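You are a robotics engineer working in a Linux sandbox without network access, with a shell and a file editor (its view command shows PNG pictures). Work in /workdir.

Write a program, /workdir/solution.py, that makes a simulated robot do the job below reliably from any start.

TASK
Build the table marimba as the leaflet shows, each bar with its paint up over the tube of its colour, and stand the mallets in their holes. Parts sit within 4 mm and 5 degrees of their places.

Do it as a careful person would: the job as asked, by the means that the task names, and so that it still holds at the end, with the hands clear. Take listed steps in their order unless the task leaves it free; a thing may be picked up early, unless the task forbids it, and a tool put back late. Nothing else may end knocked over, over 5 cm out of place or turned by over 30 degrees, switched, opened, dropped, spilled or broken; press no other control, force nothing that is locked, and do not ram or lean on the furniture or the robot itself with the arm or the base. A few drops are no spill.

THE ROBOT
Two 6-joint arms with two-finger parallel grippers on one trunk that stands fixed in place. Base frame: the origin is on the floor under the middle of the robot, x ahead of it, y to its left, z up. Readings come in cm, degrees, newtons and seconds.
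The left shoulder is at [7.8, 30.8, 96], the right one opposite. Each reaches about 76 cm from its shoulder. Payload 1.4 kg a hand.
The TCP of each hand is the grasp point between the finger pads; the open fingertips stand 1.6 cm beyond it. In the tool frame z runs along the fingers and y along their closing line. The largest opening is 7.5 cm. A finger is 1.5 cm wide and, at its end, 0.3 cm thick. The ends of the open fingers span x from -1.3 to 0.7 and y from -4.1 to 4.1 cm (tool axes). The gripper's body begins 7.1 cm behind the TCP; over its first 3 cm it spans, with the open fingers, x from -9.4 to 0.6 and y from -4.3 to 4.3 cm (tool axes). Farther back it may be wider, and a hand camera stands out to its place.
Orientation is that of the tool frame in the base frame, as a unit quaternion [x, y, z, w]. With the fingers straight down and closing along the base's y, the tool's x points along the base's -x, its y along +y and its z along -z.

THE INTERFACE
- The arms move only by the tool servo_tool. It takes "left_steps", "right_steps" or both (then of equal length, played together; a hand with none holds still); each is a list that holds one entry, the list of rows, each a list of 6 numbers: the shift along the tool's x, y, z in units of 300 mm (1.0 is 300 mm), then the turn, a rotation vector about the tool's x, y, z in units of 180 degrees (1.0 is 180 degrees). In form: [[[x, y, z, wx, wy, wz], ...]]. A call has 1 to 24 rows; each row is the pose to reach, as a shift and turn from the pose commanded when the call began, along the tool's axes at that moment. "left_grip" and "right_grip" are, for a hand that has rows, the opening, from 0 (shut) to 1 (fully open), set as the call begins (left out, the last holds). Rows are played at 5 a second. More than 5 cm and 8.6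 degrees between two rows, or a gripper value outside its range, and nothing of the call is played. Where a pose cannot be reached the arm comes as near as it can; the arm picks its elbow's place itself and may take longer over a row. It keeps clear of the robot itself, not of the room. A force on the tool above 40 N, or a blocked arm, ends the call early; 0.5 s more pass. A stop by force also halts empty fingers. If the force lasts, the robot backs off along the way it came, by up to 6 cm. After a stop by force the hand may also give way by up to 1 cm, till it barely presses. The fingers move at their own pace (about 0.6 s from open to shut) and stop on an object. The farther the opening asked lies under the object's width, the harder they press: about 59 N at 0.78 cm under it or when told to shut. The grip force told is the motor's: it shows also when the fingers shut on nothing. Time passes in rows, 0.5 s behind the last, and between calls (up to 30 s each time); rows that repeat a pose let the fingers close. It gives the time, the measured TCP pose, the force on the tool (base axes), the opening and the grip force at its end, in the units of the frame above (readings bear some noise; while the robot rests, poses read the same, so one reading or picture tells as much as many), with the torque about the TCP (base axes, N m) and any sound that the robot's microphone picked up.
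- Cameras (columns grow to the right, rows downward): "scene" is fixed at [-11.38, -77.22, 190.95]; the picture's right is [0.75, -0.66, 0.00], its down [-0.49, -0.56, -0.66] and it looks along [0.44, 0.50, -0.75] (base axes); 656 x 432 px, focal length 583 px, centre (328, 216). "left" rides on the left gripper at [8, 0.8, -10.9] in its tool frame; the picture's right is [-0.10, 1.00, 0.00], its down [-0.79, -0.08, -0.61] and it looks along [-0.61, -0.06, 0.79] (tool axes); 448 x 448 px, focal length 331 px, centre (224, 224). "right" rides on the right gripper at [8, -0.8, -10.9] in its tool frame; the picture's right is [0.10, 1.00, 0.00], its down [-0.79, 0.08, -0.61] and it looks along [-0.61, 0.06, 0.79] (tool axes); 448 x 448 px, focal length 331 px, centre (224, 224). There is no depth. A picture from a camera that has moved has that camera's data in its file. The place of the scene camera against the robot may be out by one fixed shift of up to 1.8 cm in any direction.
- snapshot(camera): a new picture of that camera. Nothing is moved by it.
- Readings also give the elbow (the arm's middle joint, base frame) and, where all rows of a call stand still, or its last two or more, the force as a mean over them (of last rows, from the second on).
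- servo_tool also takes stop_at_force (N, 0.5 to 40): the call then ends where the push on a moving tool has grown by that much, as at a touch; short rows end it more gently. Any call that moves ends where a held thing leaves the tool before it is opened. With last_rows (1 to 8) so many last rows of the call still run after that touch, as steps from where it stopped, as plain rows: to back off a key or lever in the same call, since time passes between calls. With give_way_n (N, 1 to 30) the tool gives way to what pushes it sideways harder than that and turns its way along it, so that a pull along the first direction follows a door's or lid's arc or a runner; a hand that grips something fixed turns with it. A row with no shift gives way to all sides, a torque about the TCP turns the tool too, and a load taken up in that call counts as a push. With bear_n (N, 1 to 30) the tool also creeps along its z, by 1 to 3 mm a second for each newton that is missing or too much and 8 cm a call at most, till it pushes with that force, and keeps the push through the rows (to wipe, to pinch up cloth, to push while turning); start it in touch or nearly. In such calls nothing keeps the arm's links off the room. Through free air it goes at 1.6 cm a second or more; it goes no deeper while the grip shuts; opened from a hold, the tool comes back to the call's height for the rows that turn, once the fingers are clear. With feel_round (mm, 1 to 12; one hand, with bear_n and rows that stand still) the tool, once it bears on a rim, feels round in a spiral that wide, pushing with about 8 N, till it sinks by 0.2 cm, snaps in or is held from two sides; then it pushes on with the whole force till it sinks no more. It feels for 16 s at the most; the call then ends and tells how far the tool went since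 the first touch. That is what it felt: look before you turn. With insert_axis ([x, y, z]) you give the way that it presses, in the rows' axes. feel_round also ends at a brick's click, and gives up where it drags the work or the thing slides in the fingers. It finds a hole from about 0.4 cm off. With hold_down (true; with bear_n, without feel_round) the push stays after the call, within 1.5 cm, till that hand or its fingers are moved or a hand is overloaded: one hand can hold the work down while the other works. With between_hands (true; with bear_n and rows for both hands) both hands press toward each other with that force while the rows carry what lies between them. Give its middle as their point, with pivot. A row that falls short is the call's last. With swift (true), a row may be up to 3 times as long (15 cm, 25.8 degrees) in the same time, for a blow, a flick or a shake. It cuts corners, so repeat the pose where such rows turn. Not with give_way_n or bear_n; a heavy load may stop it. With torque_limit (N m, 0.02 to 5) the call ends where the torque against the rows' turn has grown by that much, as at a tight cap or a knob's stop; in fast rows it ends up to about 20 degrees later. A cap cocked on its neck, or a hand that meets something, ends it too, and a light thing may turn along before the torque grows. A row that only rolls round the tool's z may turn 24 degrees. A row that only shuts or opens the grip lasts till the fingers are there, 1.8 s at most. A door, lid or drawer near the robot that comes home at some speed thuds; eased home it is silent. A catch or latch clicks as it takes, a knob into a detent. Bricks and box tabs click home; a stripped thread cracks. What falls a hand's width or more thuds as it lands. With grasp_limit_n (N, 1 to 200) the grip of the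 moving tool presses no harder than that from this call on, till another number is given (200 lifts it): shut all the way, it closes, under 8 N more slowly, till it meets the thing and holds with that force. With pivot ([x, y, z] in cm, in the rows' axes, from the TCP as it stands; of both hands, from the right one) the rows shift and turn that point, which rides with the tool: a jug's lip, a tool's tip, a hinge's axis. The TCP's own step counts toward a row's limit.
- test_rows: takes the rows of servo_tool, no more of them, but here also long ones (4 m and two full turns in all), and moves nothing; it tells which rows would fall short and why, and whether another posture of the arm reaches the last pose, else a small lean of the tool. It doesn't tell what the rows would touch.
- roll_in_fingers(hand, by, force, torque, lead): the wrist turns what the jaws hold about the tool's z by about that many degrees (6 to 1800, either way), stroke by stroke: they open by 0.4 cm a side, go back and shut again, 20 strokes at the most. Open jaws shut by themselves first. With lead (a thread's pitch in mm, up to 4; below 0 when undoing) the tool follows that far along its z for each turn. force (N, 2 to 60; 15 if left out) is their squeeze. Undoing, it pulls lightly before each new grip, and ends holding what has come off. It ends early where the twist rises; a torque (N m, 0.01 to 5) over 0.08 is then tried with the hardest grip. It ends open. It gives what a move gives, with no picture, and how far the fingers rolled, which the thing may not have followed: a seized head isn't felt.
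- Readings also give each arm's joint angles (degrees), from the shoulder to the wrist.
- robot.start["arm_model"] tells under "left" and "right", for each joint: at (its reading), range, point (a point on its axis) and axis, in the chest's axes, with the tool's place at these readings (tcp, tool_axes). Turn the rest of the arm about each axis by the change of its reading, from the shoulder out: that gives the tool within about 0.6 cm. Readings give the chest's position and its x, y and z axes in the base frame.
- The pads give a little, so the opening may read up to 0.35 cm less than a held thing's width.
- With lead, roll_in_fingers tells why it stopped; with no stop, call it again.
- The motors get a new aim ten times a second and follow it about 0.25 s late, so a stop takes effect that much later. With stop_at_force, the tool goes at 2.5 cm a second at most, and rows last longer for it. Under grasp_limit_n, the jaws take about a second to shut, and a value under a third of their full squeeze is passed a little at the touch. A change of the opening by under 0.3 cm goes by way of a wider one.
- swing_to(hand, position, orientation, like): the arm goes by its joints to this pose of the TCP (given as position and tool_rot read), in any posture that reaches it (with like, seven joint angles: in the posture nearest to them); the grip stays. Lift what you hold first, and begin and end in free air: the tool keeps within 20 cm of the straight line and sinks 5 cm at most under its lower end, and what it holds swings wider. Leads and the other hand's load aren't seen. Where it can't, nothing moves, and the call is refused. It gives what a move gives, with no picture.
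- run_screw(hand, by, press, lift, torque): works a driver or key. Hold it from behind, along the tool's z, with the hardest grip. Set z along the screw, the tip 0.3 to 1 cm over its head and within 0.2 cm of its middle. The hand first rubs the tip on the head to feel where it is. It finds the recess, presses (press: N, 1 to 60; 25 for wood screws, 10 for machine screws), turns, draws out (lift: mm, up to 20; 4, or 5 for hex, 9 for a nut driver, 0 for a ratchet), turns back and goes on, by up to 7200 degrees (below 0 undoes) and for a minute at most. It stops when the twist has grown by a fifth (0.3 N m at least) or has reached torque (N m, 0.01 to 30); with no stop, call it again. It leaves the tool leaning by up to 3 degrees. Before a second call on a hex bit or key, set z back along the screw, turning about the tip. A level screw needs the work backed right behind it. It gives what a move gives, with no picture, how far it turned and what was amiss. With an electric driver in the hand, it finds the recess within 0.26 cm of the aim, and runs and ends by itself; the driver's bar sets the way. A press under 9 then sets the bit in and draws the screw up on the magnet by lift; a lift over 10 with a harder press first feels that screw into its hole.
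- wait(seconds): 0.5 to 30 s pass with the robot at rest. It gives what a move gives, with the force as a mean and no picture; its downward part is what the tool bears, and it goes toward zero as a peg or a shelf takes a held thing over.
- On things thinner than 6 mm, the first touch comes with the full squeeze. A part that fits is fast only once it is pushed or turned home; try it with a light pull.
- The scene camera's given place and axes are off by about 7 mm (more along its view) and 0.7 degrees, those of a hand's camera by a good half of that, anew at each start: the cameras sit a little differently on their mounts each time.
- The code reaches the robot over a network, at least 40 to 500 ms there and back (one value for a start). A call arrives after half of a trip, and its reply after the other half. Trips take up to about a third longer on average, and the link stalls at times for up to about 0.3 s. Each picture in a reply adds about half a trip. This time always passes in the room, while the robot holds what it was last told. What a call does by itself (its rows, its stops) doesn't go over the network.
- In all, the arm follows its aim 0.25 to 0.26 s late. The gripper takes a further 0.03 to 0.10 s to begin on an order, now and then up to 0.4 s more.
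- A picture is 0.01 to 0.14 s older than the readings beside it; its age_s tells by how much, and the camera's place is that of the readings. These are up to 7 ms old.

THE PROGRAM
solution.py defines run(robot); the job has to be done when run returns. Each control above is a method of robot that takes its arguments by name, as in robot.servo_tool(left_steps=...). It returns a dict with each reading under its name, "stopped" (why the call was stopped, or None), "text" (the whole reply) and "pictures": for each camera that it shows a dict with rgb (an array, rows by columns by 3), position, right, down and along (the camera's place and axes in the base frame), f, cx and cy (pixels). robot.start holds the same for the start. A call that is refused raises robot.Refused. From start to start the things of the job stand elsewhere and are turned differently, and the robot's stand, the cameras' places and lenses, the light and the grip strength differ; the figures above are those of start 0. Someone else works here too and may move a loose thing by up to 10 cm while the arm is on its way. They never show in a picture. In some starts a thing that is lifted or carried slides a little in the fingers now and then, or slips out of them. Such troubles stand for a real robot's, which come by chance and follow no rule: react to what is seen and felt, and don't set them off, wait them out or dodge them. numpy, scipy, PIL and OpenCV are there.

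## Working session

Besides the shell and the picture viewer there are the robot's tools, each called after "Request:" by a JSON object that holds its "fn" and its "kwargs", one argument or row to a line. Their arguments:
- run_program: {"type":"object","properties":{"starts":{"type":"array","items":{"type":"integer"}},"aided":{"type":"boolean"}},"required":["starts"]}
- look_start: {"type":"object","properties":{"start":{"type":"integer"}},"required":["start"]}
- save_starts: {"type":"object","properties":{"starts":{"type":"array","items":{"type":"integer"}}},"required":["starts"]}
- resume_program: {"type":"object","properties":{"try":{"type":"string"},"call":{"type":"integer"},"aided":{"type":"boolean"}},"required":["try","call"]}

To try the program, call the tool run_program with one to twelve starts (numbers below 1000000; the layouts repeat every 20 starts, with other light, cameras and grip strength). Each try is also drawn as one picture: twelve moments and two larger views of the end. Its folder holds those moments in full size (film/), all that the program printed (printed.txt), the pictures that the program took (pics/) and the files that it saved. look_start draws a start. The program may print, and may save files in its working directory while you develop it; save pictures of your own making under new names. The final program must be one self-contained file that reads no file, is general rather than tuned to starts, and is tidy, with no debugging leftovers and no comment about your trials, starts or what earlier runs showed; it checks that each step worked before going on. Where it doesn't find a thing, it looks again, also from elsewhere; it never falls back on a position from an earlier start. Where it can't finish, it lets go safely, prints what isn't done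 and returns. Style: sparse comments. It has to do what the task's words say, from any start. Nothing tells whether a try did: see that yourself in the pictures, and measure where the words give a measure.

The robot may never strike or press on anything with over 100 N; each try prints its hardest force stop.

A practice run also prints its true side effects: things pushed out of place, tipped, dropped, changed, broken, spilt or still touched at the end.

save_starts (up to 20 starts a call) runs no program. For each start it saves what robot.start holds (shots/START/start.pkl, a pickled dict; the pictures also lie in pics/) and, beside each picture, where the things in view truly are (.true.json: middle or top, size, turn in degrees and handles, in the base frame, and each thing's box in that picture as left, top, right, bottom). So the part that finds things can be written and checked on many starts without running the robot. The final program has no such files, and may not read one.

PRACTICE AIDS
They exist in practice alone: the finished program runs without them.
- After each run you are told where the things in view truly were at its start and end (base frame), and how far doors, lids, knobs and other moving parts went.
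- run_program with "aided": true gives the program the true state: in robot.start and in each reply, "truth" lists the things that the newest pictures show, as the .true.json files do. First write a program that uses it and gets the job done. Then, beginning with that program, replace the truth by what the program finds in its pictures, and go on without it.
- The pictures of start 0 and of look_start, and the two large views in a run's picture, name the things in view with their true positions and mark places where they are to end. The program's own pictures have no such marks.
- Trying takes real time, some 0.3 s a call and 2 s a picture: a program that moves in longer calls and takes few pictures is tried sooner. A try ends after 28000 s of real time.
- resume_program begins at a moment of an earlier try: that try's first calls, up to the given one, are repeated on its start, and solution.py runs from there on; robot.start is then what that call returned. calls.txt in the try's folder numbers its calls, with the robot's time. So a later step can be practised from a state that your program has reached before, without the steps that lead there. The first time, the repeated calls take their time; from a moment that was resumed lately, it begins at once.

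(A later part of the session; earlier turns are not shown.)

```bash
cd /workdir/runs/028_start130; awk -F'[][ ]' '$2>=725 && $2<=830' log.txt | grep -v "stops so far" | sed 's/  */ /g' | cut -c1-210 | head -130
```

```text
[725 t=1288] PIC 284 left at [58.72 30.61 90.85] corr [-0.02 -0.02 0.02 0.16 -0.17 -0.28] 0.2s +frame 131 e0.85 c0.7/0.4/5 s3 | +mallet 86 e0.94 c-0.7/-0.1/17 s0 | +red bar 101 e0.83 c0.0/0.0/0 s3 | -red tube 1
[725 t=1288] RESULT mallet [ 0.03 0.04 0.02 -0.03 0.11 -0. ]
[725 t=1288] CHECKPOINT 725 advance
[725 t=1288] SET_DOWN mallet at [37.43 -6.81 76.59] yaw 87 left score 0.65 tilt 79 hold [-1.11 -0.2 -2.78] goal [42. 2. 75.15] yaw -121
[727 t=1299] mv left n=29 to [37.51 -3.98 82.68] err [-0.05 0.25 -0.01] dq [ 0.18 -0.49 0.96 -0.26 -0.18 -0.1 ] last [ 0.04 1.06 -1.12 0.04 0. -0.04] F [-1.5 1.8 0. ] w 2.77 
[728 t=1299] PIC 285 left at [37.51 -3.57 82.37] corr [ 0.11 0.01 0.34 -0.05 -0.04 0.12] 0.1s +mallet 120 e0.95 c0.8/0.9/21 s2 | +rest 230 e0.63 c1.0/1.0/8 s2
[729 t=1301] mv left n=3 to [37.46 -4.03 79.94] err [-0.15 -0.06 -0.08] dq [-0.15 -0.16 0.47 -0.35 -0.07 0.21] last [-0.08 0.75 0.2 -1.01 -0.01 0.22] F [-0.8 0.1 1.2] w 2.77 
[730 t=1301] PIC 286 left at [37.49 -4.12 79.62] corr [-0.05 0.14 0.27 0.07 -0.05 -0.13] 0.1s +mallet 106 e0.76 c0.6/0.0/15 s4 | +rest 213 e0.61 c1.0/1.0/6 s7
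[731 t=1303] mv left n=3 to [37.44 -4.04 78.64] err [-0.07 -0.09 -0. ] dq [-0.13 -0.15 0.28 -0.28 -0.01 0.09] last [-0.01 0.15 0.42 -0.56 0.06 -0.05] F [-0.8 -0.3 0.4] w 2.77 
[732 t=1303] PIC 287 left at [37.36 -4.16 78.57] corr [-0.02 0.03 0.07 0.09 0.04 0.03] 0.0s +mallet 104 e0.72 c0.3/0.0/15 s1 | +rest 202 e0.64 c0.9/0.9/6 s4
[733 t=1305] mv left n=3 to [37.44 -4.06 77.73] err [-0.13 0.01 -0.1 ] dq [-0.08 0.1 0.05 0.07 -0.11 0.03] last [ 0.03 0.2 0.24 -0.43 0.07 -0.04] F [0.1 1.2 1. ] w 2.77 
[734 t=1306] mv left n=2 to [37.44 -4.06 77.72] err [ 0.01 -0.15 -0.14] dq [-0.09 -0.01 0.27 -0.64 -0.02 -0.07] last [ 0.05 -0.03 -0.03 -0.05 0.05 -0.03] F [-0.4 0.2 -0.5] w 2.77 
[736 t=1309] mv left n=4 to [37.45 -4.21 79.66] err [-0.02 0.06 0.17] dq [ 0.04 0.2 -0.72 0.87 -0.05 0.01] last [ 0. -0.29 -0.37 0.66 0. 0. ] F [-0.2 0. -0.2] w 0.87 
[737 t=1309] PIC 288 left at [37.5 -3.91 79.65] corr [ 0.21 -0.01 0.22 -0.01 -0.01 0.02] 0.1s +mallet 63 e0.89 c-0.0/0.0/10 s1 | +rest 130 e0.71 c1.0/1.0/4 s5
[738 t=1314] mv left n=14 to [40.03 3.84 78.29] err [-0.26 0. -0.03] dq [-0.14 0.08 0.09 0.34 -0.18 0.04] last [ 0.1 0.26 0.36 -0.6 -0.07 0.14] F [-3. 1.9 0.8] w 0.87 
[739 t=1314] PIC 289 left at [40.14 3.76 77.91] corr [-0.39 0.24 0.11 -0.11 0.1 0. ] 0.1s +mallet 62 e0.94 c-0.0/0.0/10 s0 | +rest 264 e0.62 c1.0/1.0/6 s7
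[740 t=1314] PIC 290 left at [40.15 3.75 77.9 ] corr [-0.01 -0. 0.01 -0. 0.07 0.02] 0.0s +mallet 62 e0.93 c0.0/0.0/10 s0 | +rest 264 e0.58 c1.0/1.0/6 s0
[741 t=1316] mv left n=2 to [39.86 4.05 76.78] err [ 0.05 -0.18 0.04] dq [ 0.01 0.2 -0.57 0.18 -0.33 0.25] last [ 0.06 -1.03 3.25 -2.87 0.01 -0.01] F [ 1.1 -2.7 -0.1] w 0.87 
[742 t=1316] PIC 291 left at [39.92 3.98 76.76] corr [0.06 0.09 0.09 0.05 0.12 0.2 ] 0.0s +mallet 62 e0.90 c0.1/0.0/10 s0 | +rest 249 e0.62 c1.0/1.0/5 s3
[743 t=1318] mv left n=3 to [39.92 4.05 76.01] err [-0.05 -0.01 0.07] dq [ 0.01 -0.04 -0.05 0.19 -0.16 -0. ] last [-0.02 0.2 0.15 -0.34 0.11 -0. ] F [-0.1 -0.3 0.5] w 0.87 
[745 t=1322] mv left n=5 to [40.22 3.52 80.99] err [ 0.02 -0.06 0.12] dq [-0.09 -0.6 0.76 -0.6 0.12 -0.02] last [-0.01 0.08 -1.87 1.8 -0. 0.01] F [-1.8 1.5 0.7] w 2.36 
[746 t=1322] PIC 292 left at [40.37 3.52 81.21] corr [-0.04 0.16 -0.09 -0.33 -0.16 -0.09] 0.1s +frame 21 e0.91 c0.0/0.0/0 s4 | +mallet 132 e0.98 c0.7/1.0/31 s1 | +rest 303 e0.65 c1.0/1.0/8 s1
[746 t=1322] CHECKPOINT 746 advance
[746 t=1322] FIT_IN mallet at [41.85 1.94 75.34] right score 0.82 tilt 64 hold [-1.02 -0.18 -2.5 ] goal [ 59.83 -10.69 90.84] yaw 14
[747 t=1327] mv left n=20 to [ 29.93 41.66 100.13] err [0.09 0.1 0.14] dq [ 0.11 -0.52 0.14 -0.5 -0.1 -0.46] last [ 0.82 -0.66 0.6 -0.04 -0.02 -0.05] F [0.1 0.2 0.8] w 2.36 
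[748 t=1333] mv right n=23 to [40.1 3.71 81.34] err [ 0.07 -0.07 -0.22] dq [-0.1 0.55 -0.54 0.26 -0.05 0.2 ] last [ 0.02 0.63 0.13 -0.77 0. -0.02] F [0.6 0. 0.7] w 2.7 
[749 t=1333] PIC 293 right at [40.16 3.29 80.92] corr [-0.33 -0.31 0.12 -0.18 0.1 -0.35] 0.1s +mallet 104 e1.00 c0.3/0.0/15 s2 | +rest 226 e0.73 c1.0/1.0/6 s7 | +rest 139 e0.52 c1.0/1.0/3 s7
[750 t=1335] mv right n=3 to [40.03 3.82 78.56] err [ 0.29 -0.02 0.13] dq [-0.2 -0.22 0.03 -0.4 -0.03 -0.03] last [ 0.2 0.78 0.07 -0.92 -0.09 -0.19] F [-1.8 -0.2 0. ] w 2.7 
[751 t=1335] PIC 294 right at [40.39 3.8 78.71] corr [-0.07 0.01 0.02 -0.13 0.05 -0.03] 0.0s +mallet 97 e1.00 c0.2/0.0/15 s0 | +rest 193 e0.72 c1.0/1.0/5 s1 | -rest 108 e0.39 c0.5/0.5/1 s0
[752 t=1337] >> the right forearm leant on something, up to 8 N
[752 t=1337] mv right n=3 to [40.02 3.79 77.22] err [0.82 0.44 1.11] dq [-0.13 -0.94 -0.97 -0.33 0.16 -0.06] last [ 0.07 0.35 0.36 -0.57 -0.05 -0.03] F [ 1.1 -0.7 0.4] w 2.7 
[753 t=1337] PIC 295 right at [40.87 4.18 78.38] corr [-0.06 -0.07 -0.02 -0.09 0.06 0.02] 0.1s +mallet 72 e1.00 c0.2/0.0/12 s1 | +rest 181 e0.65 c1.0/1.0/4 s2 | -rest 108 e0.43 c0.5/0.5/1 s0
[754 t=1339] >> the right forearm leant on something, up to 10 N
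[754 t=1339] mv right n=6 to [40.02 3.79 76.3 ] err [1.03 0.5 1.73] dq [-0.21 -2.05 -0.3 -0.71 0.18 -0.15] last [ 0.03 0.23 0.15 -0.13 -0.04 -0.01] F [-1.2 -2. 0.6] w 2.7 
[755 t=1341] >> the right forearm leant on something, up to 12 N
[755 t=1341] mv right n=3 to [40.02 3.78 76.3 ] err [1.21 0.52 1.49] dq [-0.17 -2.46 0.82 -2.38 -0.26 0. ] last [ 0.05 0.62 0.09 0.19 -0.05 0.06] F [ 1. -0.2 1.1] w 2.7 
[756 t=1342] >> the right forearm leant on something, up to 12 N
[757 t=1344] >> the right forearm leant on something, up to 11 N
[757 t=1344] mv right n=4 to [41.21 4.33 79.8 ] err [-0.27 -0.07 -0.25] dq [ 0.08 -0.19 1.03 -0.53 0.06 -0.02] last [ 0. -0.36 -0.24 0.6 0. 0. ] F [ 0.3 -0.3 -0.1] w 0.0 
[757 t=1344] TROUBLE the mallet is not between the fingers ['fit_in:1616', 'take:1530', 'inspect:1485', '<genexpr>:1485', 'inspect_hand:1489']
[757 t=1344] RECOVER 
[759 t=1347] mv right n=4 to [40.86 4.29 82.58] err [-0.32 -0.19 -0.39] dq [0. 0.29 0.45 0.23 0.08 0.22] last [ 0. -0.43 -0.59 1.01 -0. 0. ] F [ 0.7 0.6 -0.7] w 0.99 
[759 t=1347] SEARCH mallet
[760 t=1353] mv right n=22 to [38.08 -1.33 87.34] err [-0.21 -0.03 -0.39] dq [ 0.07 0.36 0.31 -0.1 0.17 -0.19] last [ 0. 0.25 0.87 -1.12 0. 0. ] F [-0.2 -0.4 0.7] w 0.0 
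[761 t=1353] LOCATE mallet (array([41.54, 2.03, 75.34]), 86) 8.7 (np.int64(1), np.False_)
[761 t=1353] PIC 296 right at [37.69 -1.46 86.94] corr [ 0.24 0.03 -0. 0.39 0.19 0.07] 0.8s +frame 165 e0.94 c0.1/0.4/13 s1 | +rest 154 e0.52 c1.0/1.0/4 s0 | -white bar 9 e0.28 c0.0/0.0/0 s0 | +purple bar 38 e0
[762 t=1357] mv right n=12 to [40.99 0.56 85.38] err [-0.21 -0.18 -0.4 ] dq [-0.06 0.37 0.29 0.14 0.2 -0.23] last [ 0.06 0.39 -0.61 0.41 0.01 0.88] F [-1.6 -1.7 -0.6] w 0.0 
[763 t=1357] PIC 297 right at [40.75 0.29 84.73] corr [ 0.11 0.02 0.29 0.12 0.07 -0.18] 0.1s +frame 80 e0.89 c1.0/1.0/5 s2 | +rest 155 e0.53 c1.0/1.0/4 s2 | +mallet 129 e0.96 c0.5/1.0/31 s0
[764 t=1362] mv right n=18 to [38.58 2.6 85.64] err [-0.06 -0.01 -0.09] dq [ 0.01 -0.45 1.03 -0.73 0.07 -0.12] last [-0.06 -0.04 0.05 -0.03 -0.01 -1.42] F [0.5 1. 0.3] w 0.0 
[765 t=1362] PIC 298 right at [38.38 2.42 85.55] corr [ 0.16 -0.21 0.05 0.33 -0.02 0.08] 0.2s +frame 109 e0.92 c0.5/0.3/4 s5 | +mallet 132 e0.98 c0.7/1.0/33 s10 | +rest 233 e0.60 c1.0/1.0/6 s2 | -rest 123 e0.44
[765 t=1362] LOCATE mallet (array([41.67, 2.03, 75.34]), 87) 26.4 (np.int64(3), np.False_)
[765 t=1362] CHECKPOINT 765 advance
[765 t=1362] FIT_IN mallet at [41.67 2.03 75.34] right score 0.79 tilt 69 hold [-1.07 0. -2.59] goal [ 59.9 -10.66 90.85] yaw 24
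[766 t=1368] mv right n=12 to [39.94 3.86 81.3 ] err [0.1 0.02 0.19] dq [-0.06 -0.33 0.19 -0.27 0.06 0.09] last [-0.16 -0.03 0.37 -0.37 0.39 -0.73] F [ 0.6 0.9 -0.4] w 2.81 
[767 t=1368] PIC 299 right at [40.15 3.51 81.31] corr [-0.34 -0.28 0.08 -0.03 0.02 0.06] 0.1s +frame 17 e0.80 c0.0/0.0/0 s0 | +mallet 110 e0.96 c0.2/0.0/15 s0 | +rest 227 e0.70 c1.0/1.0/6 s6 | -rest 107 e0.42 c
[768 t=1370] mv right n=3 to [40.12 3.61 78.48] err [-0.31 -0.19 -0.51] dq [-0.04 0.37 0.61 -0.16 0.14 -0.34] last [ 0.04 1.01 0.08 -0.92 -0.07 0. ] F [-1.3 -0.9 1. ] w 2.81 
[769 t=1370] PIC 300 right at [39.89 3.44 78.02] corr [-0.03 -0. -0.01 -0. 0.08 0.15] 0.1s +mallet 96 e0.92 c-0.0/0.0/15 s0 | +rest 187 e0.66 c1.0/1.0/5 s1 | -rest 53 e0.30 c0.0/0.0/0 s4
[770 t=1371] mv right n=2 to [40.15 3.56 77.15] err [-0.4 -0.14 -0.47] dq [0.08 0.54 0.21 0.23 0.15 0.15] last [-0.06 0.49 0.13 -0.98 0.08 0.25] F [-1.5 0.8 -0.1] w 2.81 
[771 t=1371] PIC 301 right at [39.79 3.43 76.74] corr [-0.01 -0.05 0.02 0.04 0.04 0.08] 0.1s +mallet 91 e0.92 c-0.1/0.0/12 s1 | +rest 171 e0.60 c1.0/1.0/4 s1 | -rest 29 e0.53 c0.0/0.0/0 s9
[772 t=1373] >> the right forearm leant on something, up to 4 N
[772 t=1373] mv right n=3 to [40.16 3.53 76.28] err [-0.38 -0.06 -0.03] dq [ 0.25 -0.13 0.3 0.45 -0.16 0.09] last [-0.09 0.18 0.03 -0.45 0.16 0.02] F [-1.7 -0.2 -0.3] w 2.81 
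[773 t=1374] >> the right forearm leant on something, up to 5 N
[773 t=1374] mv right n=2 to [40.16 3.53 76.28] err [-0.3 0. -0.02] dq [ 0.25 0.17 -0.31 0.89 -0.15 -0.1 ] last [-0.13 0.06 -0.13 -0.24 0.08 -0.04] F [-2.4 -1.1 0.9] w 2.81 
[774 t=1376] >> the right forearm leant on something, up to 4 N
[775 t=1378] mv right n=4 to [40.17 3.76 78.29] err [0.09 0. 0.2 ] dq [-0.11 -0.09 -0.25 0.3 0.16 -0.15] last [ 0. -0.42 -0.17 0.59 0. 0. ] F [-0.5 -1.1 -1.3] w 0.87 
[776 t=1378] PIC 302 right at [40.35 3.65 78.4 ] corr [-0.15 -0.12 0.1 0. 0.03 0.04] 0.1s +mallet 62 e0.93 c-0.2/0.0/9 s3 | +rest 202 e0.71 c1.0/1.0/5 s3 | -rest 69 e0.25 c0.0/0.0/0 s3
[778 t=1390] mv right n=33 to [ 58.46 -10.9 93.91] err [ 0.09 -0. -0.08] dq [ 0.01 0.23 -0.2 0.01 -0.09 0.15] last [-0. 0.63 0.48 -1.1 -0. 0. ] F [0.4 0.8 0.3] w 0.87 
[779 t=1390] PIC 303 right at [ 58.24 -10.81 94.01] corr [-0.09 0.2 -0.31 -0.13 0.52 0.03] 0.2s +frame 15 e0.78 c0.0/0.0/0 s1 | +mallet 61 e0.93 c-1.0/0.0/9 s1 | +white bar 165 e0.59 c-0.2/0.9/12 s14 | +purple 
[780 t=1392] mv right n=3 to [ 58.73 -11.17 93.39] err [-0.09 -0.05 -0.35] dq [-0.04 0.23 0.33 -0.27 0.03 -0.06] last [-0.18 0.4 -0.12 -0.3 0.11 -0.01] F [-1.5 -0.3 -0.1] w 0.87 
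[781 t=1392] PIC 304 right at [ 58.68 -11.23 92.99] corr [ 0.06 -0. -0.01 -0.04 -0.1 0.06] 0.2s +frame 49 e0.92 c0.0/0.0/0 s2 | +mallet 62 e0.91 c-1.0/0.0/9 s0 | +white bar 164 e0.52 c-0.6/0.1/13 s3 | -purple b
[781 t=1392] hover 1.0 [-0.07 -0.08 4.54]
[782 t=1394] mv right n=2 to [ 58.7 -11.18 93.03] err [ 0.08 -0.02 -0. ] dq [-0.06 0.15 -0.1 -0.16 0.1 0.16] last [ 0.03 0.01 0.24 -0.57 -0.03 -0.01] F [0.3 0. 0.5] w 0.87 
[783 t=1394] PIC 305 right at [ 58.81 -11.26 93.04] corr [-0.02 -0.01 -0.03 -0.1 -0.09 0.11] 0.2s +frame 43 e0.91 c0.0/0.0/0 s0 | +mallet 61 e0.91 c-1.0/0.0/9 s0 | +white bar 163 e0.77 c-0.9/-1.0/12 s10 | -purp
[783 t=1394] hover 0.65 [ 0.14 -0.07 4.6 ]
[784 t=1396] mv right n=5 to [ 58.67 -11.21 92.06] err [0.09 0.06 0.3 ] dq [ 0. -0.16 -0.11 -0.2 0.02 -0.22] last [ 0.02 0.16 0.22 -0.45 -0.02 -0.03] F [-0.6 -1. 0.6] w 0.87 
[785 t=1398] mv right n=3 to [ 58.64 -11.21 91.97] err [0.09 0.08 0.3 ] dq [ 0.12 -0.11 0.13 -0.8 -0.21 0.11] last [0. 0.06 0.07 0.02 0. 0.06] F [-0.4 -0.2 2.2] w 0.87 
[786 t=1398] PIC 306 right at [ 58.74 -11.07 92.37] corr [-0.09 0.03 -0.03 -0.2 -0.17 0.01] 0.2s +frame 81 e0.75 c0.0/0.0/0 s2 | +mallet 58 e0.88 c-1.0/0.0/9 s0 | +white bar 91 e0.76 c-1.0/0.0/3 s9 | -purple tu
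[786 t=1398] DOWN mallet (0, 0) [0.21 0.18 0.01] [array([-0.4, -0.2, 2.2])]
[787 t=1402] mv right n=15 to [ 58.61 -11.23 91.75] err [-0.04 0.26 0.66] dq [ 0.13 -0.59 0.43 -1.1 0.42 -0.22] last [ 0.21 -0.02 0.04 -0.02 -0.19 -0.06] F [1. 0.7 1.6] w 0.87 
[788 t=1402] PIC 307 right at [ 58.66 -11.19 92.35] corr [ 0.08 -0.19 -0.02 -0.05 -0.04 0.05] 0.1s +frame 63 e0.81 c0.0/0.0/0 s7 | +mallet 61 e0.94 c-1.0/0.0/9 s0 | +white bar 92 e0.79 c-1.0/0.0/3 s2 | -purple 
[788 t=1402] WIGGLE mallet (0, 0) [0.18 0.15 0.02] [array([1. , 0.7, 1.6])]
[789 t=1404] mv right n=4 to [ 58.6 -11.21 93.34] err [0.01 0.07 0.42] dq [ 0.04 -0.4 0.17 -0.44 0.06 -0.03] last [ 0.03 -0.33 -0.28 0.83 -0.12 0.02] F [ 0.1 -0.5 -1.6] w 0.87 
[790 t=1404] PIC 308 right at [ 58.52 -10.96 93.71] corr [ 0.05 0.19 0.01 -0.09 0.12 0.03] 0.2s -frame 12 e0.50 c0.0/0.0/0 s0 | +mallet 62 e0.90 c-1.0/0.0/10 s0 | +white bar 165 e0.63 c-0.5/0.1/13 s8 | -purple 
[790 t=1404] hover 1.0 [-0.06 0.34 5.29]
[791 t=1406] mv right n=3 to [ 58.58 -11.31 93.02] err [-0.13 0.05 -0.06] dq [ 0.05 -0.05 0.63 -0.92 0.16 0.07] last [-0.13 0.22 0.19 -0.37 0.09 0. ] F [ 0.2 -0.1 0.7] w 0.87 
[792 t=1406] PIC 309 right at [ 58.47 -11.29 93.05] corr [-0.06 -0.05 -0.04 -0.03 0.15 0.01] 0.1s +frame 45 e0.87 c0.0/0.0/0 s1 | +mallet 62 e0.93 c-1.0/0.0/10 s0 | +white bar 164 e0.92 c-0.8/-1.0/13 s6 | +purp
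[792 t=1406] hover 0.65 [-0.09 -0.01 4.63]
[793 t=1408] mv right n=5 to [ 58.54 -11.32 92.06] err [ 0.18 -0.13 0.25] dq [-0.16 -0.08 -0.32 0.16 -0.12 -0.08] last [ 0. 0.23 0.12 -0.4 -0.04 -0.04] F [0.7 0.6 1.7] w 0.87 
[794 t=1410] mv right n=3 to [ 58.53 -11.32 91.96] err [ 0.14 -0.09 0.25] dq [-0.14 -0.05 0.01 -0.54 0.05 0.04] last [ 0.04 0.05 0.12 -0.09 0.05 0.02] F [-0.4 -0.1 1. ] w 0.87 
[795 t=1410] PIC 310 right at [ 58.7 -11.43 92.34] corr [-0.07 -0.04 -0.05 -0.1 -0.41 0.23] 0.1s +frame 73 e0.72 c0.0/0.0/0 s2 | +mallet 61 e0.88 c-1.0/0.0/10 s0 | +white bar 141 e0.60 c-1.0/0.0/5 s5 | +purple 
[795 t=1410] DOWN mallet (0, 0) [ 0.31 -0.02 0.03] [array([-0.4, -0.1, 1. ])]
[796 t=1414] mv right n=15 to [ 58.49 -11.32 91.73] err [ 0.06 -0.02 0.62] dq [ 0.11 -0.59 0.26 -0.68 -0.53 -0.09] last [ 0.21 -0.02 0.04 -0.02 -0.2 -0.06] F [ 0.5 -0.1 1.3] w 0.87 
[797 t=1414] PIC 311 right at [ 58.59 -11.28 92.32] corr [ 0.02 0.04 0.04 -0.02 0. 0.07] 0.1s +frame 70 e0.76 c0.0/0.0/0 s2 | +mallet 64 e0.80 c-1.0/0.0/10 s0 | +white bar 145 e0.76 c-1.0/0.0/6 s5 | +purple bar
[797 t=1414] WIGGLE mallet (0, 0) [0.22 0.1 0.01] [array([ 0.5, -0.1, 1.3])]
[798 t=1416] mv right n=4 to [ 58.82 -11.38 93.31] err [ 0.03 -0.05 0.28] dq [-0.01 -0.29 0.12 -0.26 -0.12 0.16] last [-0.08 -0.23 -0.38 0.77 0.16 0.04] F [ 0.2 -0.8 -0.1] w 0.87 
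[799 t=1416] PIC 312 right at [ 58.79 -11.51 93.51] corr [ 0.1 -0.02 -0.08 -0.15 -0.19 0.29] 0.2s +frame 21 e0.81 c0.0/0.0/0 s1 | +mallet 63 e0.89 c-0.9/0.0/10 s0 | +white bar 161 e0.89 c-0.8/-1.0/11 s4 | +purp
[799 t=1416] hover 1.0 [ 0.04 -0.12 5.13]
[800 t=1418] mv right n=3 to [ 58.82 -11.37 92.99] err [ 0.08 -0.04 -0.21] dq [-0.08 0.4 0.01 -0.45 0.06 -0.09] last [ 0.06 0.22 -0.01 -0.12 -0.07 -0.02] F [-0.2 -0.2 0.5] w 0.87 
[801 t=1418] PIC 313 right at [ 58.9 -11.39 92.81] corr [ 0. 0.02 -0.04 -0.01 0.09 -0.05] 0.1s +frame 51 e0.88 c0.0/0.0/0 s0 | +mallet 63 e0.81 c-1.0/0.0/10 s0 | +white bar 89 e0.71 c-0.7/-0.5/5 s1 | +rail 92 e
[801 t=1418] hover 0.65 [ 0.07 -0.02 4.42]
[802 t=1420] mv right n=5 to [ 58.81 -11.38 92.03] err [0.12 0.14 0.22] dq [ 0.07 0.02 -0.4 0.12 0.05 -0.17] last [ 0. 0.15 0.16 -0.37 0.01 -0.01] F [-0.1 -1. 1. ] w 0.87 
[803 t=1422] mv right n=2 to [ 58.8 -11.38 91.93] err [0.08 0.13 0.25] dq [ 0.09 -0.02 0.03 -0.66 -0.02 -0.19] last [-0.05 0.04 0.27 -0.19 0.01 0.06] F [-0.8 0.1 1.5] w 0.87 
[804 t=1422] PIC 314 right at [ 58.99 -11.17 92.32] corr [-0.16 0.02 0.04 0.07 0.09 -0.16] 0.2s +frame 85 e0.74 c0.0/0.0/0 s1 | +mallet 61 e0.93 c-1.0/0.0/10 s0 | +white bar 145 e0.78 c-1.0/0.0/5 s5 | +purple b
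[804 t=1422] DOWN mallet (0.35, 0) [0.58 0.24 0.01] [array([-0.8, 0.1, 1.5])]
[805 t=1426] mv right n=15 to [ 58.77 -11.4 91.7 ] err [0.02 0.34 0.67] dq [ 0.16 -0.48 -0.06 -0.43 0.5 -0.24] last [ 0.21 -0.03 0.04 -0.02 -0.2 -0.06] F [ 0. -0.4 2.2] w 0.87 
[806 t=1426] PIC 315 right at [ 58.88 -11.25 92.29] corr [ 0.07 -0.2 -0.01 -0. 0.08 -0.05] 0.2s +frame 64 e0.78 c0.0/0.0/0 s7 | +mallet 63 e0.96 c-1.0/0.0/10 s0 | +white bar 138 e0.84 c-1.0/0.0/5 s2 | +purple b
[806 t=1426] WIGGLE mallet (0.35, 0) [0.52 0.23 0.01] [array([ 0. , -0.4, 2.2])]
[807 t=1428] mv right n=4 to [ 58.06 -11.29 93.29] err [0.03 0.1 0.33] dq [ 0.1 -0.24 -0.06 -0.14 -0.06 -0.03] last [ 0.11 -0.6 0.22 0.51 -0.24 -0.01] F [ 0.6 -0.8 0. ] w 0.87 
[808 t=1428] PIC 316 right at [ 58.06 -10.99 93.63] corr [ 0.02 0.16 0. -0.16 0.14 0.07] 0.2s -frame 10 e0.63 c0.0/0.0/0 s0 | +mallet 63 e0.94 c-1.0/0.0/10 s0 | +white bar 170 e0.83 c-0.9/-1.0/13 s3 | +purple b
[808 t=1428] hover 1.0 [-0.04 0.38 5.27]
[809 t=1430] mv right n=3 to [ 58.05 -11.37 92.95] err [-0.08 -0.08 -0.28] dq [-0.09 0.13 0.1 0.25 0.07 -0.19] last [-0.13 0.22 0.29 -0.56 0.08 0. ] F [ 0.2 -0.5 0.6] w 0.87 
[810 t=1430] PIC 317 right at [ 57.93 -11.51 92.72] corr [-0.04 -0.02 -0.06 0.01 -0.06 -0. ] 0.2s +frame 64 e0.84 c0.0/0.0/0 s1 | +mallet 63 e0.86 c-1.0/0.0/10 s0 | +white bar 101 e0.70 c-0.9/0.0/3 s3 | -purple
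[810 t=1430] hover 0.65 [-0.15 -0.16 4.36]
[811 t=1432] mv right n=2 to [ 58.04 -11.38 92.73] err [-0.14 -0.13 -0.39] dq [-0.08 0.13 0.31 0.13 -0.06 -0.27] last [ 0.06 0.17 -0. -0.43 -0.04 0.01] F [-0.2 1.2 1.6] w 0.87 
[812 t=1432] PIC 318 right at [ 57.9 -11.44 92.35] corr [-0.01 0.03 0.01 -0.02 0.05 -0.02] 0.2s +frame 74 e0.67 c0.0/0.0/0 s1 | +mallet 55 e0.88 c-1.0/0.0/9 s0 | +white bar 156 e0.84 c-1.0/0.0/6 s5 | +purple ba
[812 t=1432] hover 0.45 [-0.17 -0.07 4.01]
[813 t=1434] mv right n=2 to [ 58.02 -11.39 92.72] err [-0. -0.08 0.14] dq [-0.04 -0.18 0.22 -0.33 -0.12 0.01] last [ 0.02 -0.11 -0.12 -0.01 -0.01 0.1 ] F [-0.4 -0.2 -0.7] w 0.87 
[814 t=1434] PIC 319 right at [ 57.99 -11.45 92.79] corr [ 0.1 0.02 -0.02 -0.04 -0.03 0.06] 0.2s +frame 57 e0.85 c0.0/0.0/0 s4 | +mallet 63 e0.85 c-0.9/0.0/10 s0 | +white bar 99 e0.66 c-0.7/0.0/3 s1 | -purple t
[814 t=1434] hover 0.45 [ 0. -0.06 4.47]
[815 t=1436] mv right n=5 to [ 58.01 -11.39 91.96] err [0.05 0.03 0. ] dq [ 0. 0.08 -0.22 0.22 0.02 -0.02] last [ 0. 0.19 0.07 -0.27 0.01 -0.01] F [-0.4 -1.7 0.6] w 0.87 
[816 t=1438] mv right n=2 to [ 58. -11.4 91.86] err [ 0.04 -0. -0.29] dq [ 0.01 0.46 0.01 -0.39 -0.08 0.07] last [-0.01 0.02 0.15 -0.21 0.01 0. ] F [ 0.9 -0.4 -0.1] w 0.87 
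[817 t=1438] PIC 320 right at [ 58.11 -11.44 91.69] corr [-0.11 -0.06 0.02 0.04 -0.11 -0.02] 0.2s +frame 87 e0.62 c0.0/0.0/0 s2 | +mallet 49 e0.92 c-1.0/0.0/10 s0 | +white bar 110 e0.83 c-0.4/0.0/1 s1 | -purple
[817 t=1438] DOWN mallet (-0.35, 0) [-0.21 -0.06 -0.58] [array([ 0.9, -0.4, -0.1])]
[818 t=1440] mv right n=7 to [ 58.34 -11.43 88.28] err [0.14 0.08 0.78] dq [ 0.06 -0.6 0.1 -0.75 -0.07 0.04] last [-0.02 0.6 0.03 -0.65 0.03 -0.01] F [-1.2 0.8 2.4] w 0.87 
[818 t=1440] DEEP [0.29 0.15 0.79] [array([-1.2, 0.8, 2.4])]
[820 t=1444] mv right n=5 to [ 53.87 -13.35 90.27] err [-0.05 -0.03 0.14] dq [-0.01 -0.3 0.16 0.02 0.05 0.29] last [-0.12 -1.83 1.73 0.1 0.12 0.03] F [ 1.3 1.2 -0.8] w 2.36 
[821 t=1444] PIC 321 right at [ 53.8 -13.4 90.46] corr [-0.01 -0.02 -0.04 -0.11 0.07 0.28] 0.2s +frame 169 e0.78 c-0.0/0.9/8 s3 | +mallet 107 e0.86 c-0.2/-0.1/27 s0 | +white bar 107 e0.78 c-0.5/0.0/2 s0 | -purp
[821 t=1444] RESULT mallet [ 0.02 -0.02 -0.01 0.13 0.15 0. ]
[821 t=1444] LOOK_OVER 
[822 t=1449] mv right n=19 to [ 44.92 -11.5 106.99] err [ 0.12 0.08 -0.52] dq [ 0.04 0.84 -0.2 0.16 -0.06 -0.17] last [ 0.11 0.16 -0.82 1.27 -0.07 -0.01] F [-1.2 0. -2. ] w 0.0 
```

```bash
cd /workdir/runs/028_start135; awk -F'[][ ]' '$2>=553 && $2<=600 || $2>=628 && $2<=638' log.txt | grep -v "stops so far" | sed 's/  */ /g' | cut -c1-200
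```

```text
[553 t=1166] PIC 222 left at [59.26 11.18 93.19] corr [-0.01 0.02 0.06 0.11 -0.08 0.05] 0.2s +frame 95 e0.94 c0.9/0.0/6 s0 | +orange bar 172 e0.84 c0.8/0.7/16 s2 | +red bar 178 e0.91 c1.0/1.0/13 s0 | 
[553 t=1166] RESULT orange bar [-0.08 -0.04 0.12 -0.12 0.25 0.02]
[553 t=1166] CHECKPOINT 553 advance
[553 t=1166] DRAG green bar at [75.41 39.15 74.49] yaw 97 score 0.24 n 10 push -1.3 tilt 57 q [ 2. 83. 25. 16. -12. -68.] -> [69.17 43.25] -163
[555 t=1178] mv left n=27 to [77.52 33.17 79.79] err [ 0.31 -0.38 -0.02] dq [-0.36 0.75 -0.81 -0.8 0.2 0.03] last [-0.05 1.01 -0.57 -0.08 -0.38 0.32] F [-3.8 -0.7 -0.5] w 0.0 
[556 t=1178] PIC 223 left at [77.7 32.89 79.84] corr [ 0.05 0.05 -0.15 0.11 -0.06 -0.25] 0.1s +green bar 142 e0.78 c0.9/1.0/8 s3
[557 t=1181] mv left n=5 to [77.91 33.07 77.64] err [ 0.05 0.06 -0.16] dq [ 0.09 0.4 -0.34 -0.26 -0.14 0.19] last [ 0.03 0.75 -0.85 0.21 -0.05 -0.08] F [-2.7 -0.4 0.4] w 0.0 
[558 t=1181] PIC 224 left at [77.7 33.03 77.59] corr [-0.14 -0.09 -0.2 0.33 0.09 0.05] 0.1s +green bar 150 e0.80 c-0.2/-0.9/8 s16
[559 t=1184] mv left n=4 to [78.08 33.17 76.22] err [0.06 0.06 0.3 ] dq [ 0.05 -0.56 0.79 -0.64 0. -0.02] last [ 0. 0.91 -1.2 0.24 0.06 -0.01] F [-4.9 -0.1 0.8] w 0.0 
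[560 t=1185] mv left n=2 to [78.05 33.16 76.24] err [0.22 0.08 0.18] dq [ 0.02 0.61 -1.22 0.05 0.13 -0.18] last [-0.02 0.14 -0.16 0.25 -0.01 0.01] F [1.6 0. 3.1] w 0.0 
[562 t=1193] mv left n=28 to [63.56 38.74 76.12] err [-0.17 -0.45 -0.45] dq [-0.19 0.3 -0.1 0.59 -0.69 0.46] last [ 0.65 -0.32 0.71 -0.27 -0.54 -0.39] F [ 1.4 -0.9 0.2] w 0.0 
[563 t=1195] mv left n=6 to [63.36 38.7 80.26] err [0.13 0.13 0.23] dq [ 0.02 -0.11 -0.18 -0.05 0.31 0.23] last [-0. -1.3 0.07 1.23 0. 0. ] F [ 0.3 -1.5 -1. ] w 0.0 
[563 t=1195] SEARCH green bar
[564 t=1200] mv left n=18 to [60.01 41.5 83.72] err [-0.1 0.17 -0.24] dq [ 0.19 0.46 -0.44 0.46 -0.02 -0.09] last [ 0.03 0.04 -0.44 0.71 0.22 0.87] F [-1.7 -0.9 -0.1] w 0.0 
[565 t=1200] PIC 225 left at [59.9 41.65 83.7 ] corr [-0.11 0. -0.2 0.09 -0.06 -0.05] 0.1s ?+green bar 156 e0.96 c0.7/0.6/15 s2
[565 t=1200] CHECKPOINT 565 advance
[565 t=1200] DRAG green bar at [75.22 39.3 74.5 ] yaw 96 score 0.24 n 10 push -1.3 tilt 57 q [ 2. 84. 25. 16. -12. -68.] -> [69.01 43.45] -164
[566 t=1208] mv left n=18 to [77.56 33.48 79.65] err [-0.03 -0.02 -0.08] dq [ 0.04 0.18 -0.38 0.43 -0.21 0.15] last [-0.11 0.3 -0.28 -0.32 -0.14 -0.77] F [-3.7 -0.1 0. ] w 0.0 
[567 t=1208] PIC 226 left at [77.39 33.45 79.66] corr [-0.02 0.02 -0.15 0.2 -0.04 -0.26] 0.1s +green bar 144 e0.70 c1.0/1.0/8 s4
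[568 t=1211] mv left n=5 to [77.84 33.31 77.66] err [ 0.24 -0.08 0.48] dq [-0.11 -0.37 0.49 -1.22 0.16 0.19] last [-0.04 0.73 -0.73 -0.07 0.1 -0.04] F [-2.8 -0.5 0.6] w 0.0 
[569 t=1211] PIC 227 left at [77.93 33.17 78.2 ] corr [-0.05 -0.01 -0.13 0.12 0.02 -0.04] 0.0s +green bar 148 e0.80 c0.2/-0.3/8 s5
[570 t=1214] mv left n=5 to [77.95 33.31 76.25] err [ 0.13 -0.07 0.22] dq [-0.05 -0.16 0.27 -0.67 -0.06 -0.08] last [ 0.01 0.63 -0.73 0.22 0.01 -0.02] F [-2.9 -0.4 1.8] w 0.0 
[571 t=1215] mv left n=2 to [77.92 33.31 76.27] err [ 0.15 -0.03 0.03] dq [-0.06 0.35 -0.38 -0.47 0.13 0. ] last [ 0.03 -0.02 0.02 0.29 0.02 0.05] F [-1.6 -0.8 2.3] w 0.0 
[573 t=1223] mv left n=28 to [63.42 38.89 76.11] err [-0.36 -0.39 -0.41] dq [-0.17 -0.12 0.18 1.25 -0.49 0.13] last [ 0.65 -0.31 0.7 -0.27 -0.54 -0.39] F [ 0.6 -0.1 0. ] w 0.0 
[574 t=1226] mv left n=6 to [63.25 38.89 80.25] err [0.13 0.25 0.29] dq [ 0.32 -0.22 -0.68 1.11 -0.34 -0.17] last [ 0. -1.31 0.08 1.23 0. 0. ] F [ 1.3 0. -0.1] w 0.0 
[574 t=1226] SEARCH green bar
[575 t=1230] mv left n=18 to [59.93 41.65 83.71] err [-0.14 -0.01 -0.44] dq [-0.03 0.6 -0.3 0.39 0.11 -0.18] last [ 0.02 0.04 -0.44 0.69 0.22 0.87] F [-1.3 0.2 -0.3] w 0.0 
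[576 t=1230] PIC 228 left at [59.77 41.63 83.51] corr [-0.11 0. -0.2 0.1 -0.05 -0.06] 0.1s ?+green bar 152 e0.93 c0.8/0.6/14 s2
[576 t=1230] CHECKPOINT 576 advance
[576 t=1230] DRAG green bar at [75.17 39.25 74.49] yaw 96 score 0.24 n 10 push -1.3 tilt 57 q [ 2. 83. 26. 15. -12. -68.] -> [69. 43.45] -164
[577 t=1238] mv left n=18 to [77.46 33.4 79.65] err [-0.12 -0.1 -0. ] dq [-0.12 -0.55 1.14 -0.64 0.21 0.27] last [-0.11 0.3 -0.28 -0.33 -0.14 -0.77] F [-2.6 0.5 -0.1] w 0.0 
[578 t=1238] PIC 229 left at [77.22 33.28 79.71] corr [-0.02 0.04 -0.13 0.22 -0.03 -0.25] 0.1s +green bar 142 e0.75 c0.9/1.0/8 s3
[579 t=1241] mv left n=5 to [77.65 33.25 77.65] err [ 0.27 -0.04 0.3 ] dq [-0.03 0.04 0.1 -1.27 -0. 0.26] last [-0.02 0.72 -0.72 -0.05 0.05 -0.04] F [-2.6 0. 1.1] w 0.0 
[580 t=1241] PIC 230 left at [77.76 33.24 78.01] corr [-0.01 0.02 -0.14 0.15 0.04 0.02] 0.0s +green bar 149 e0.81 c0.2/-0.3/8 s5
[581 t=1244] mv left n=4 to [77.75 33.21 76.24] err [ 0.07 -0.05 0.23] dq [-0.07 -0.01 -0.52 0.55 0.09 -0.23] last [-0.01 0.68 -0.69 0.17 0.04 -0.02] F [-4.1 0.3 0.2] w 0.0 
[582 t=1246] mv left n=2 to [77.73 33.21 76.26] err [ 0.16 -0.08 0.28] dq [-0.08 0.33 -1.29 0.86 0.07 0.14] last [ 0.04 -0.06 0.35 -0.28 -0.06 0.12] F [ 1.2 -1.1 0.7] w 0.0 
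[584 t=1253] mv left n=28 to [63.25 38.89 76.09] err [-0.33 -0.28 -0.39] dq [-0.02 -0.08 0.05 1.27 -0.63 0.38] last [ 0.66 -0.3 0.68 -0.26 -0.54 -0.39] F [ 1.5 0.3 -0.5] w 0.0 
[585 t=1256] mv left n=6 to [63.11 38.91 80.24] err [-0.24 0.14 -0.23] dq [ 0.13 -0.04 0.2 0.39 0.17 0.16] last [ 0. -1.31 0.08 1.24 0. 0. ] F [ 1.3 -0.6 -1.5] w 0.0 
[585 t=1256] SEARCH green bar
[586 t=1260] mv left n=17 to [59.82 41.63 83.7 ] err [-0.05 -0.02 -0.21] dq [-0.01 0.58 -0.76 0.78 0.01 -0.03] last [ 0.02 0.04 -0.47 0.74 0.23 0.92] F [-2.3 -0.7 -0.3] w 0.0 
[587 t=1260] PIC 231 left at [59.76 41.59 83.69] corr [-0.11 0. -0.21 0.06 -0.05 -0.04] 0.1s ?+green bar 157 e0.96 c0.7/0.8/15 s2
[587 t=1260] CHECKPOINT 587 advance
[587 t=1260] DRAG green bar at [74.92 39.26 74.48] yaw 94 score 0.24 n 10 push -1.3 tilt 49 q [ 1. 83. 24. 25. -10. -99.] -> [68.88 43.65] -166
[588 t=1270] mv left n=22 to [77.04 33.11 79.61] err [ 0.11 -0.11 0.25] dq [-0.08 -0.16 0.03 -0.29 -0.07 0.16] last [-0.1 0.25 -0.25 -0.18 -0.09 -0.92] F [-3.8 0.2 -0.1] w 0.0 
[589 t=1270] PIC 232 left at [77.02 33. 79.8 ] corr [-0.02 -0.1 -0.06 0.15 -0.05 -0.11] 0.1s +green bar 139 e0.86 c0.9/0.8/9 s2
[590 t=1272] mv left n=5 to [77.28 33.02 77.64] err [ 0.25 -0.06 0.31] dq [-0.12 0.24 -0.67 -0.28 0.26 0.09] last [-0. 0.69 -0.67 0. 0.02 -0.03] F [-2.1 0. 1.4] w 0.0 
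[591 t=1272] PIC 233 left at [77.34 32.92 77.99] corr [-0.07 -0.04 -0.16 0.07 -0.02 -0.04] 0.1s +green bar 140 e0.84 c0.2/-0.7/9 s7
[592 t=1275] mv left n=4 to [77.41 33.04 76.22] err [-0.05 -0.15 0.26] dq [-0.07 -0.81 1.04 -0.18 -0.22 -0.02] last [ 0.03 0.79 -0.88 0.21 -0.06 -0.03] F [-2.6 -0.2 1.5] w 0.0 
[593 t=1277] mv left n=2 to [77.39 33.04 76.22] err [ 0.06 -0.11 0.15] dq [-0.06 -0.22 0.3 -0.26 -0.11 -0.46] last [ 0.03 0.32 -0.36 0.03 0.11 0.01] F [-3.2 -0.6 2.2] w 0.0 
[595 t=1284] mv left n=27 to [63.17 39.28 76.15] err [-0.5 -0.33 -0.57] dq [-0.12 -0.05 0.18 1.59 -0.38 -0.04] last [ 0.67 -0.29 0.63 -0.21 -0.49 -0.47] F [ 1.9 0.5 -0.3] w 0.0 
[596 t=1287] mv left n=6 to [62.98 39.26 80.2 ] err [-0.01 0.15 0.08] dq [ 0.13 -0.11 -0.22 0.51 0.05 -0.01] last [-0. -1.27 0.02 1.25 0. 0. ] F [ 1.8 0. -0.1] w 0.0 
[596 t=1287] SEARCH green bar
[597 t=1292] mv left n=22 to [59.85 41.95 83.7 ] err [-0.04 -0.01 -0.23] dq [-0.05 0.51 -0.57 0.53 0.07 -0.31] last [ 0.02 0.04 -0.34 0.47 0.16 1.02] F [-0.7 0.2 -0.2] w 0.0 
[598 t=1292] PIC 234 left at [59.79 41.93 83.66] corr [-0.11 0. -0.2 0.05 -0.04 -0.03] 0.1s ?+green bar 158 e0.95 c0.8/0.8/14 s2
[598 t=1292] CHECKPOINT 598 advance
[598 t=1292] DRAG green bar at [74.82 39.3 74.47] yaw 93 score 0.24 n 8 push -1.3 tilt 49 q [ 1. 82. 26. 24. -10. -99.] -> [69.38 42.36] -152
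[599 t=1301] mv left n=22 to [76.85 33.11 79.6 ] err [ 0.14 -0.01 0.04] dq [-0.02 0.32 -0.48 -0.2 0.01 0.2 ] last [-0.1 0.24 -0.23 -0.19 -0.1 -0.92] F [ 0.8 -0.4 -0.5] w 0.0 
[600 t=1301] PIC 235 left at [76.84 33.06 79.56] corr [-0.01 -0.1 -0.06 -0.05 0.03 0. ] 0.1s +green bar 141 e0.87 c0.9/0.9/9 s2
[628 t=1378] PIC 243 left at [60.11 41.03 83.58] corr [-0.1 0. -0.18 0.06 -0.05 -0.03] 0.1s ?+green bar 165 e0.90 c0.8/0.7/16 s1
[628 t=1378] CHECKPOINT 628 advance
[628 t=1378] DRAG green bar at [74.48 39.39 74.45] yaw 90 score 0.25 n 8 push -1.3 tilt 53 q [ 2. 80. 28. 19. -11. -69.] -> [69.21 42.72] -155
[629 t=1386] mv left n=17 to [76.26 33.22 79.69] err [-0.06 -0.07 -0.04] dq [-0.01 -0.1 0.17 0.07 -0.19 0.1 ] last [-0.12 0.29 -0.27 -0.3 -0.14 -0.83] F [-2.5 -0.2 0.2] w 0.0 
[630 t=1386] PIC 244 left at [76.1 33.16 79.68] corr [-0.01 0.01 -0.11 0.23 -0.04 -0.25] 0.1s -frame 11 e1.00 c0.0/0.0/0 s3 | +green bar 139 e0.80 c1.0/1.0/8 s3
[631 t=1389] mv left n=5 to [76.43 33.08 77.7 ] err [0.31 0.04 0.47] dq [-0.01 0.29 -1.22 0.26 0.15 0.17] last [-0.03 0.55 -0.36 -0.27 0.08 -0.04] F [ 1.5 -0.5 0.1] w 0.0 
[632 t=1389] PIC 245 left at [76.62 33.11 78.16] corr [ 0. -0.02 -0.09 0.12 0.01 -0.04] 0.0s +green bar 147 e0.86 c0.3/-0.2/8 s3
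[633 t=1392] mv left n=5 to [76.5 33.06 76.3 ] err [ 0.15 -0.15 0.3 ] dq [-0.16 -0.08 -0.24 -0.08 0.18 0.06] last [-0.01 0.37 -0.15 -0.17 0.01 -0.01] F [0.9 0.2 0.6] w 0.0 
[634 t=1393] mv left n=2 to [76.49 33.06 76.3 ] err [ 0.14 -0.17 -0.09] dq [-0.13 0.34 -0.12 -0.66 -0.04 -0.2 ] last [ 0.09 0.01 0.16 0.05 -0.1 -0.02] F [ 0.7 -1.3 2.4] w 0.0 
[635 t=1399] mv left n=22 to [64.24 37.41 76.19] err [ 0.19 -0.29 0.37] dq [-0.13 -0.34 -0.19 0.25 -0.6 0.07] last [ 0.59 -0.5 1.11 -0.51 -0.46 -0.38] F [ 1.7 -1.1 0.3] w 0.0 
[636 t=1401] mv left n=6 to [64.13 37.43 80.28] err [-0.02 0.04 0.13] dq [-0.05 -0.22 -0.34 1. 0.29 -0.25] last [-0. -1.21 -0.01 1.22 0. 0. ] F [ 1. 0.5 -0.7] w 0.0 
[636 t=1401] SEARCH green bar
[637 t=1406] mv left n=17 to [59.97 41.05 83.67] err [-0.05 0.02 -0.18] dq [ 0.06 0.52 -0.7 0.71 -0.15 -0.21] last [ 0.05 0.04 -0.4 0.64 0.19 0.93] F [ 0. 1.2 -0.1] w 0.0 
[638 t=1406] PIC 246 left at [59.88 41.07 83.62] corr [-0.08 -0. -0.14 -0.06 -0.08 0.04] 0.1s ?+green bar 201 e0.89 c1.0/1.0/16 s1
[638 t=1406] CHECKPOINT 638 advance
[638 t=1406] FIT_IN green bar at [68.74 42.9 74.45] left score 0.28 tilt 45 hold [-5. 0. 1.72] goal [65.08 3.24 87.47] yaw 6
```

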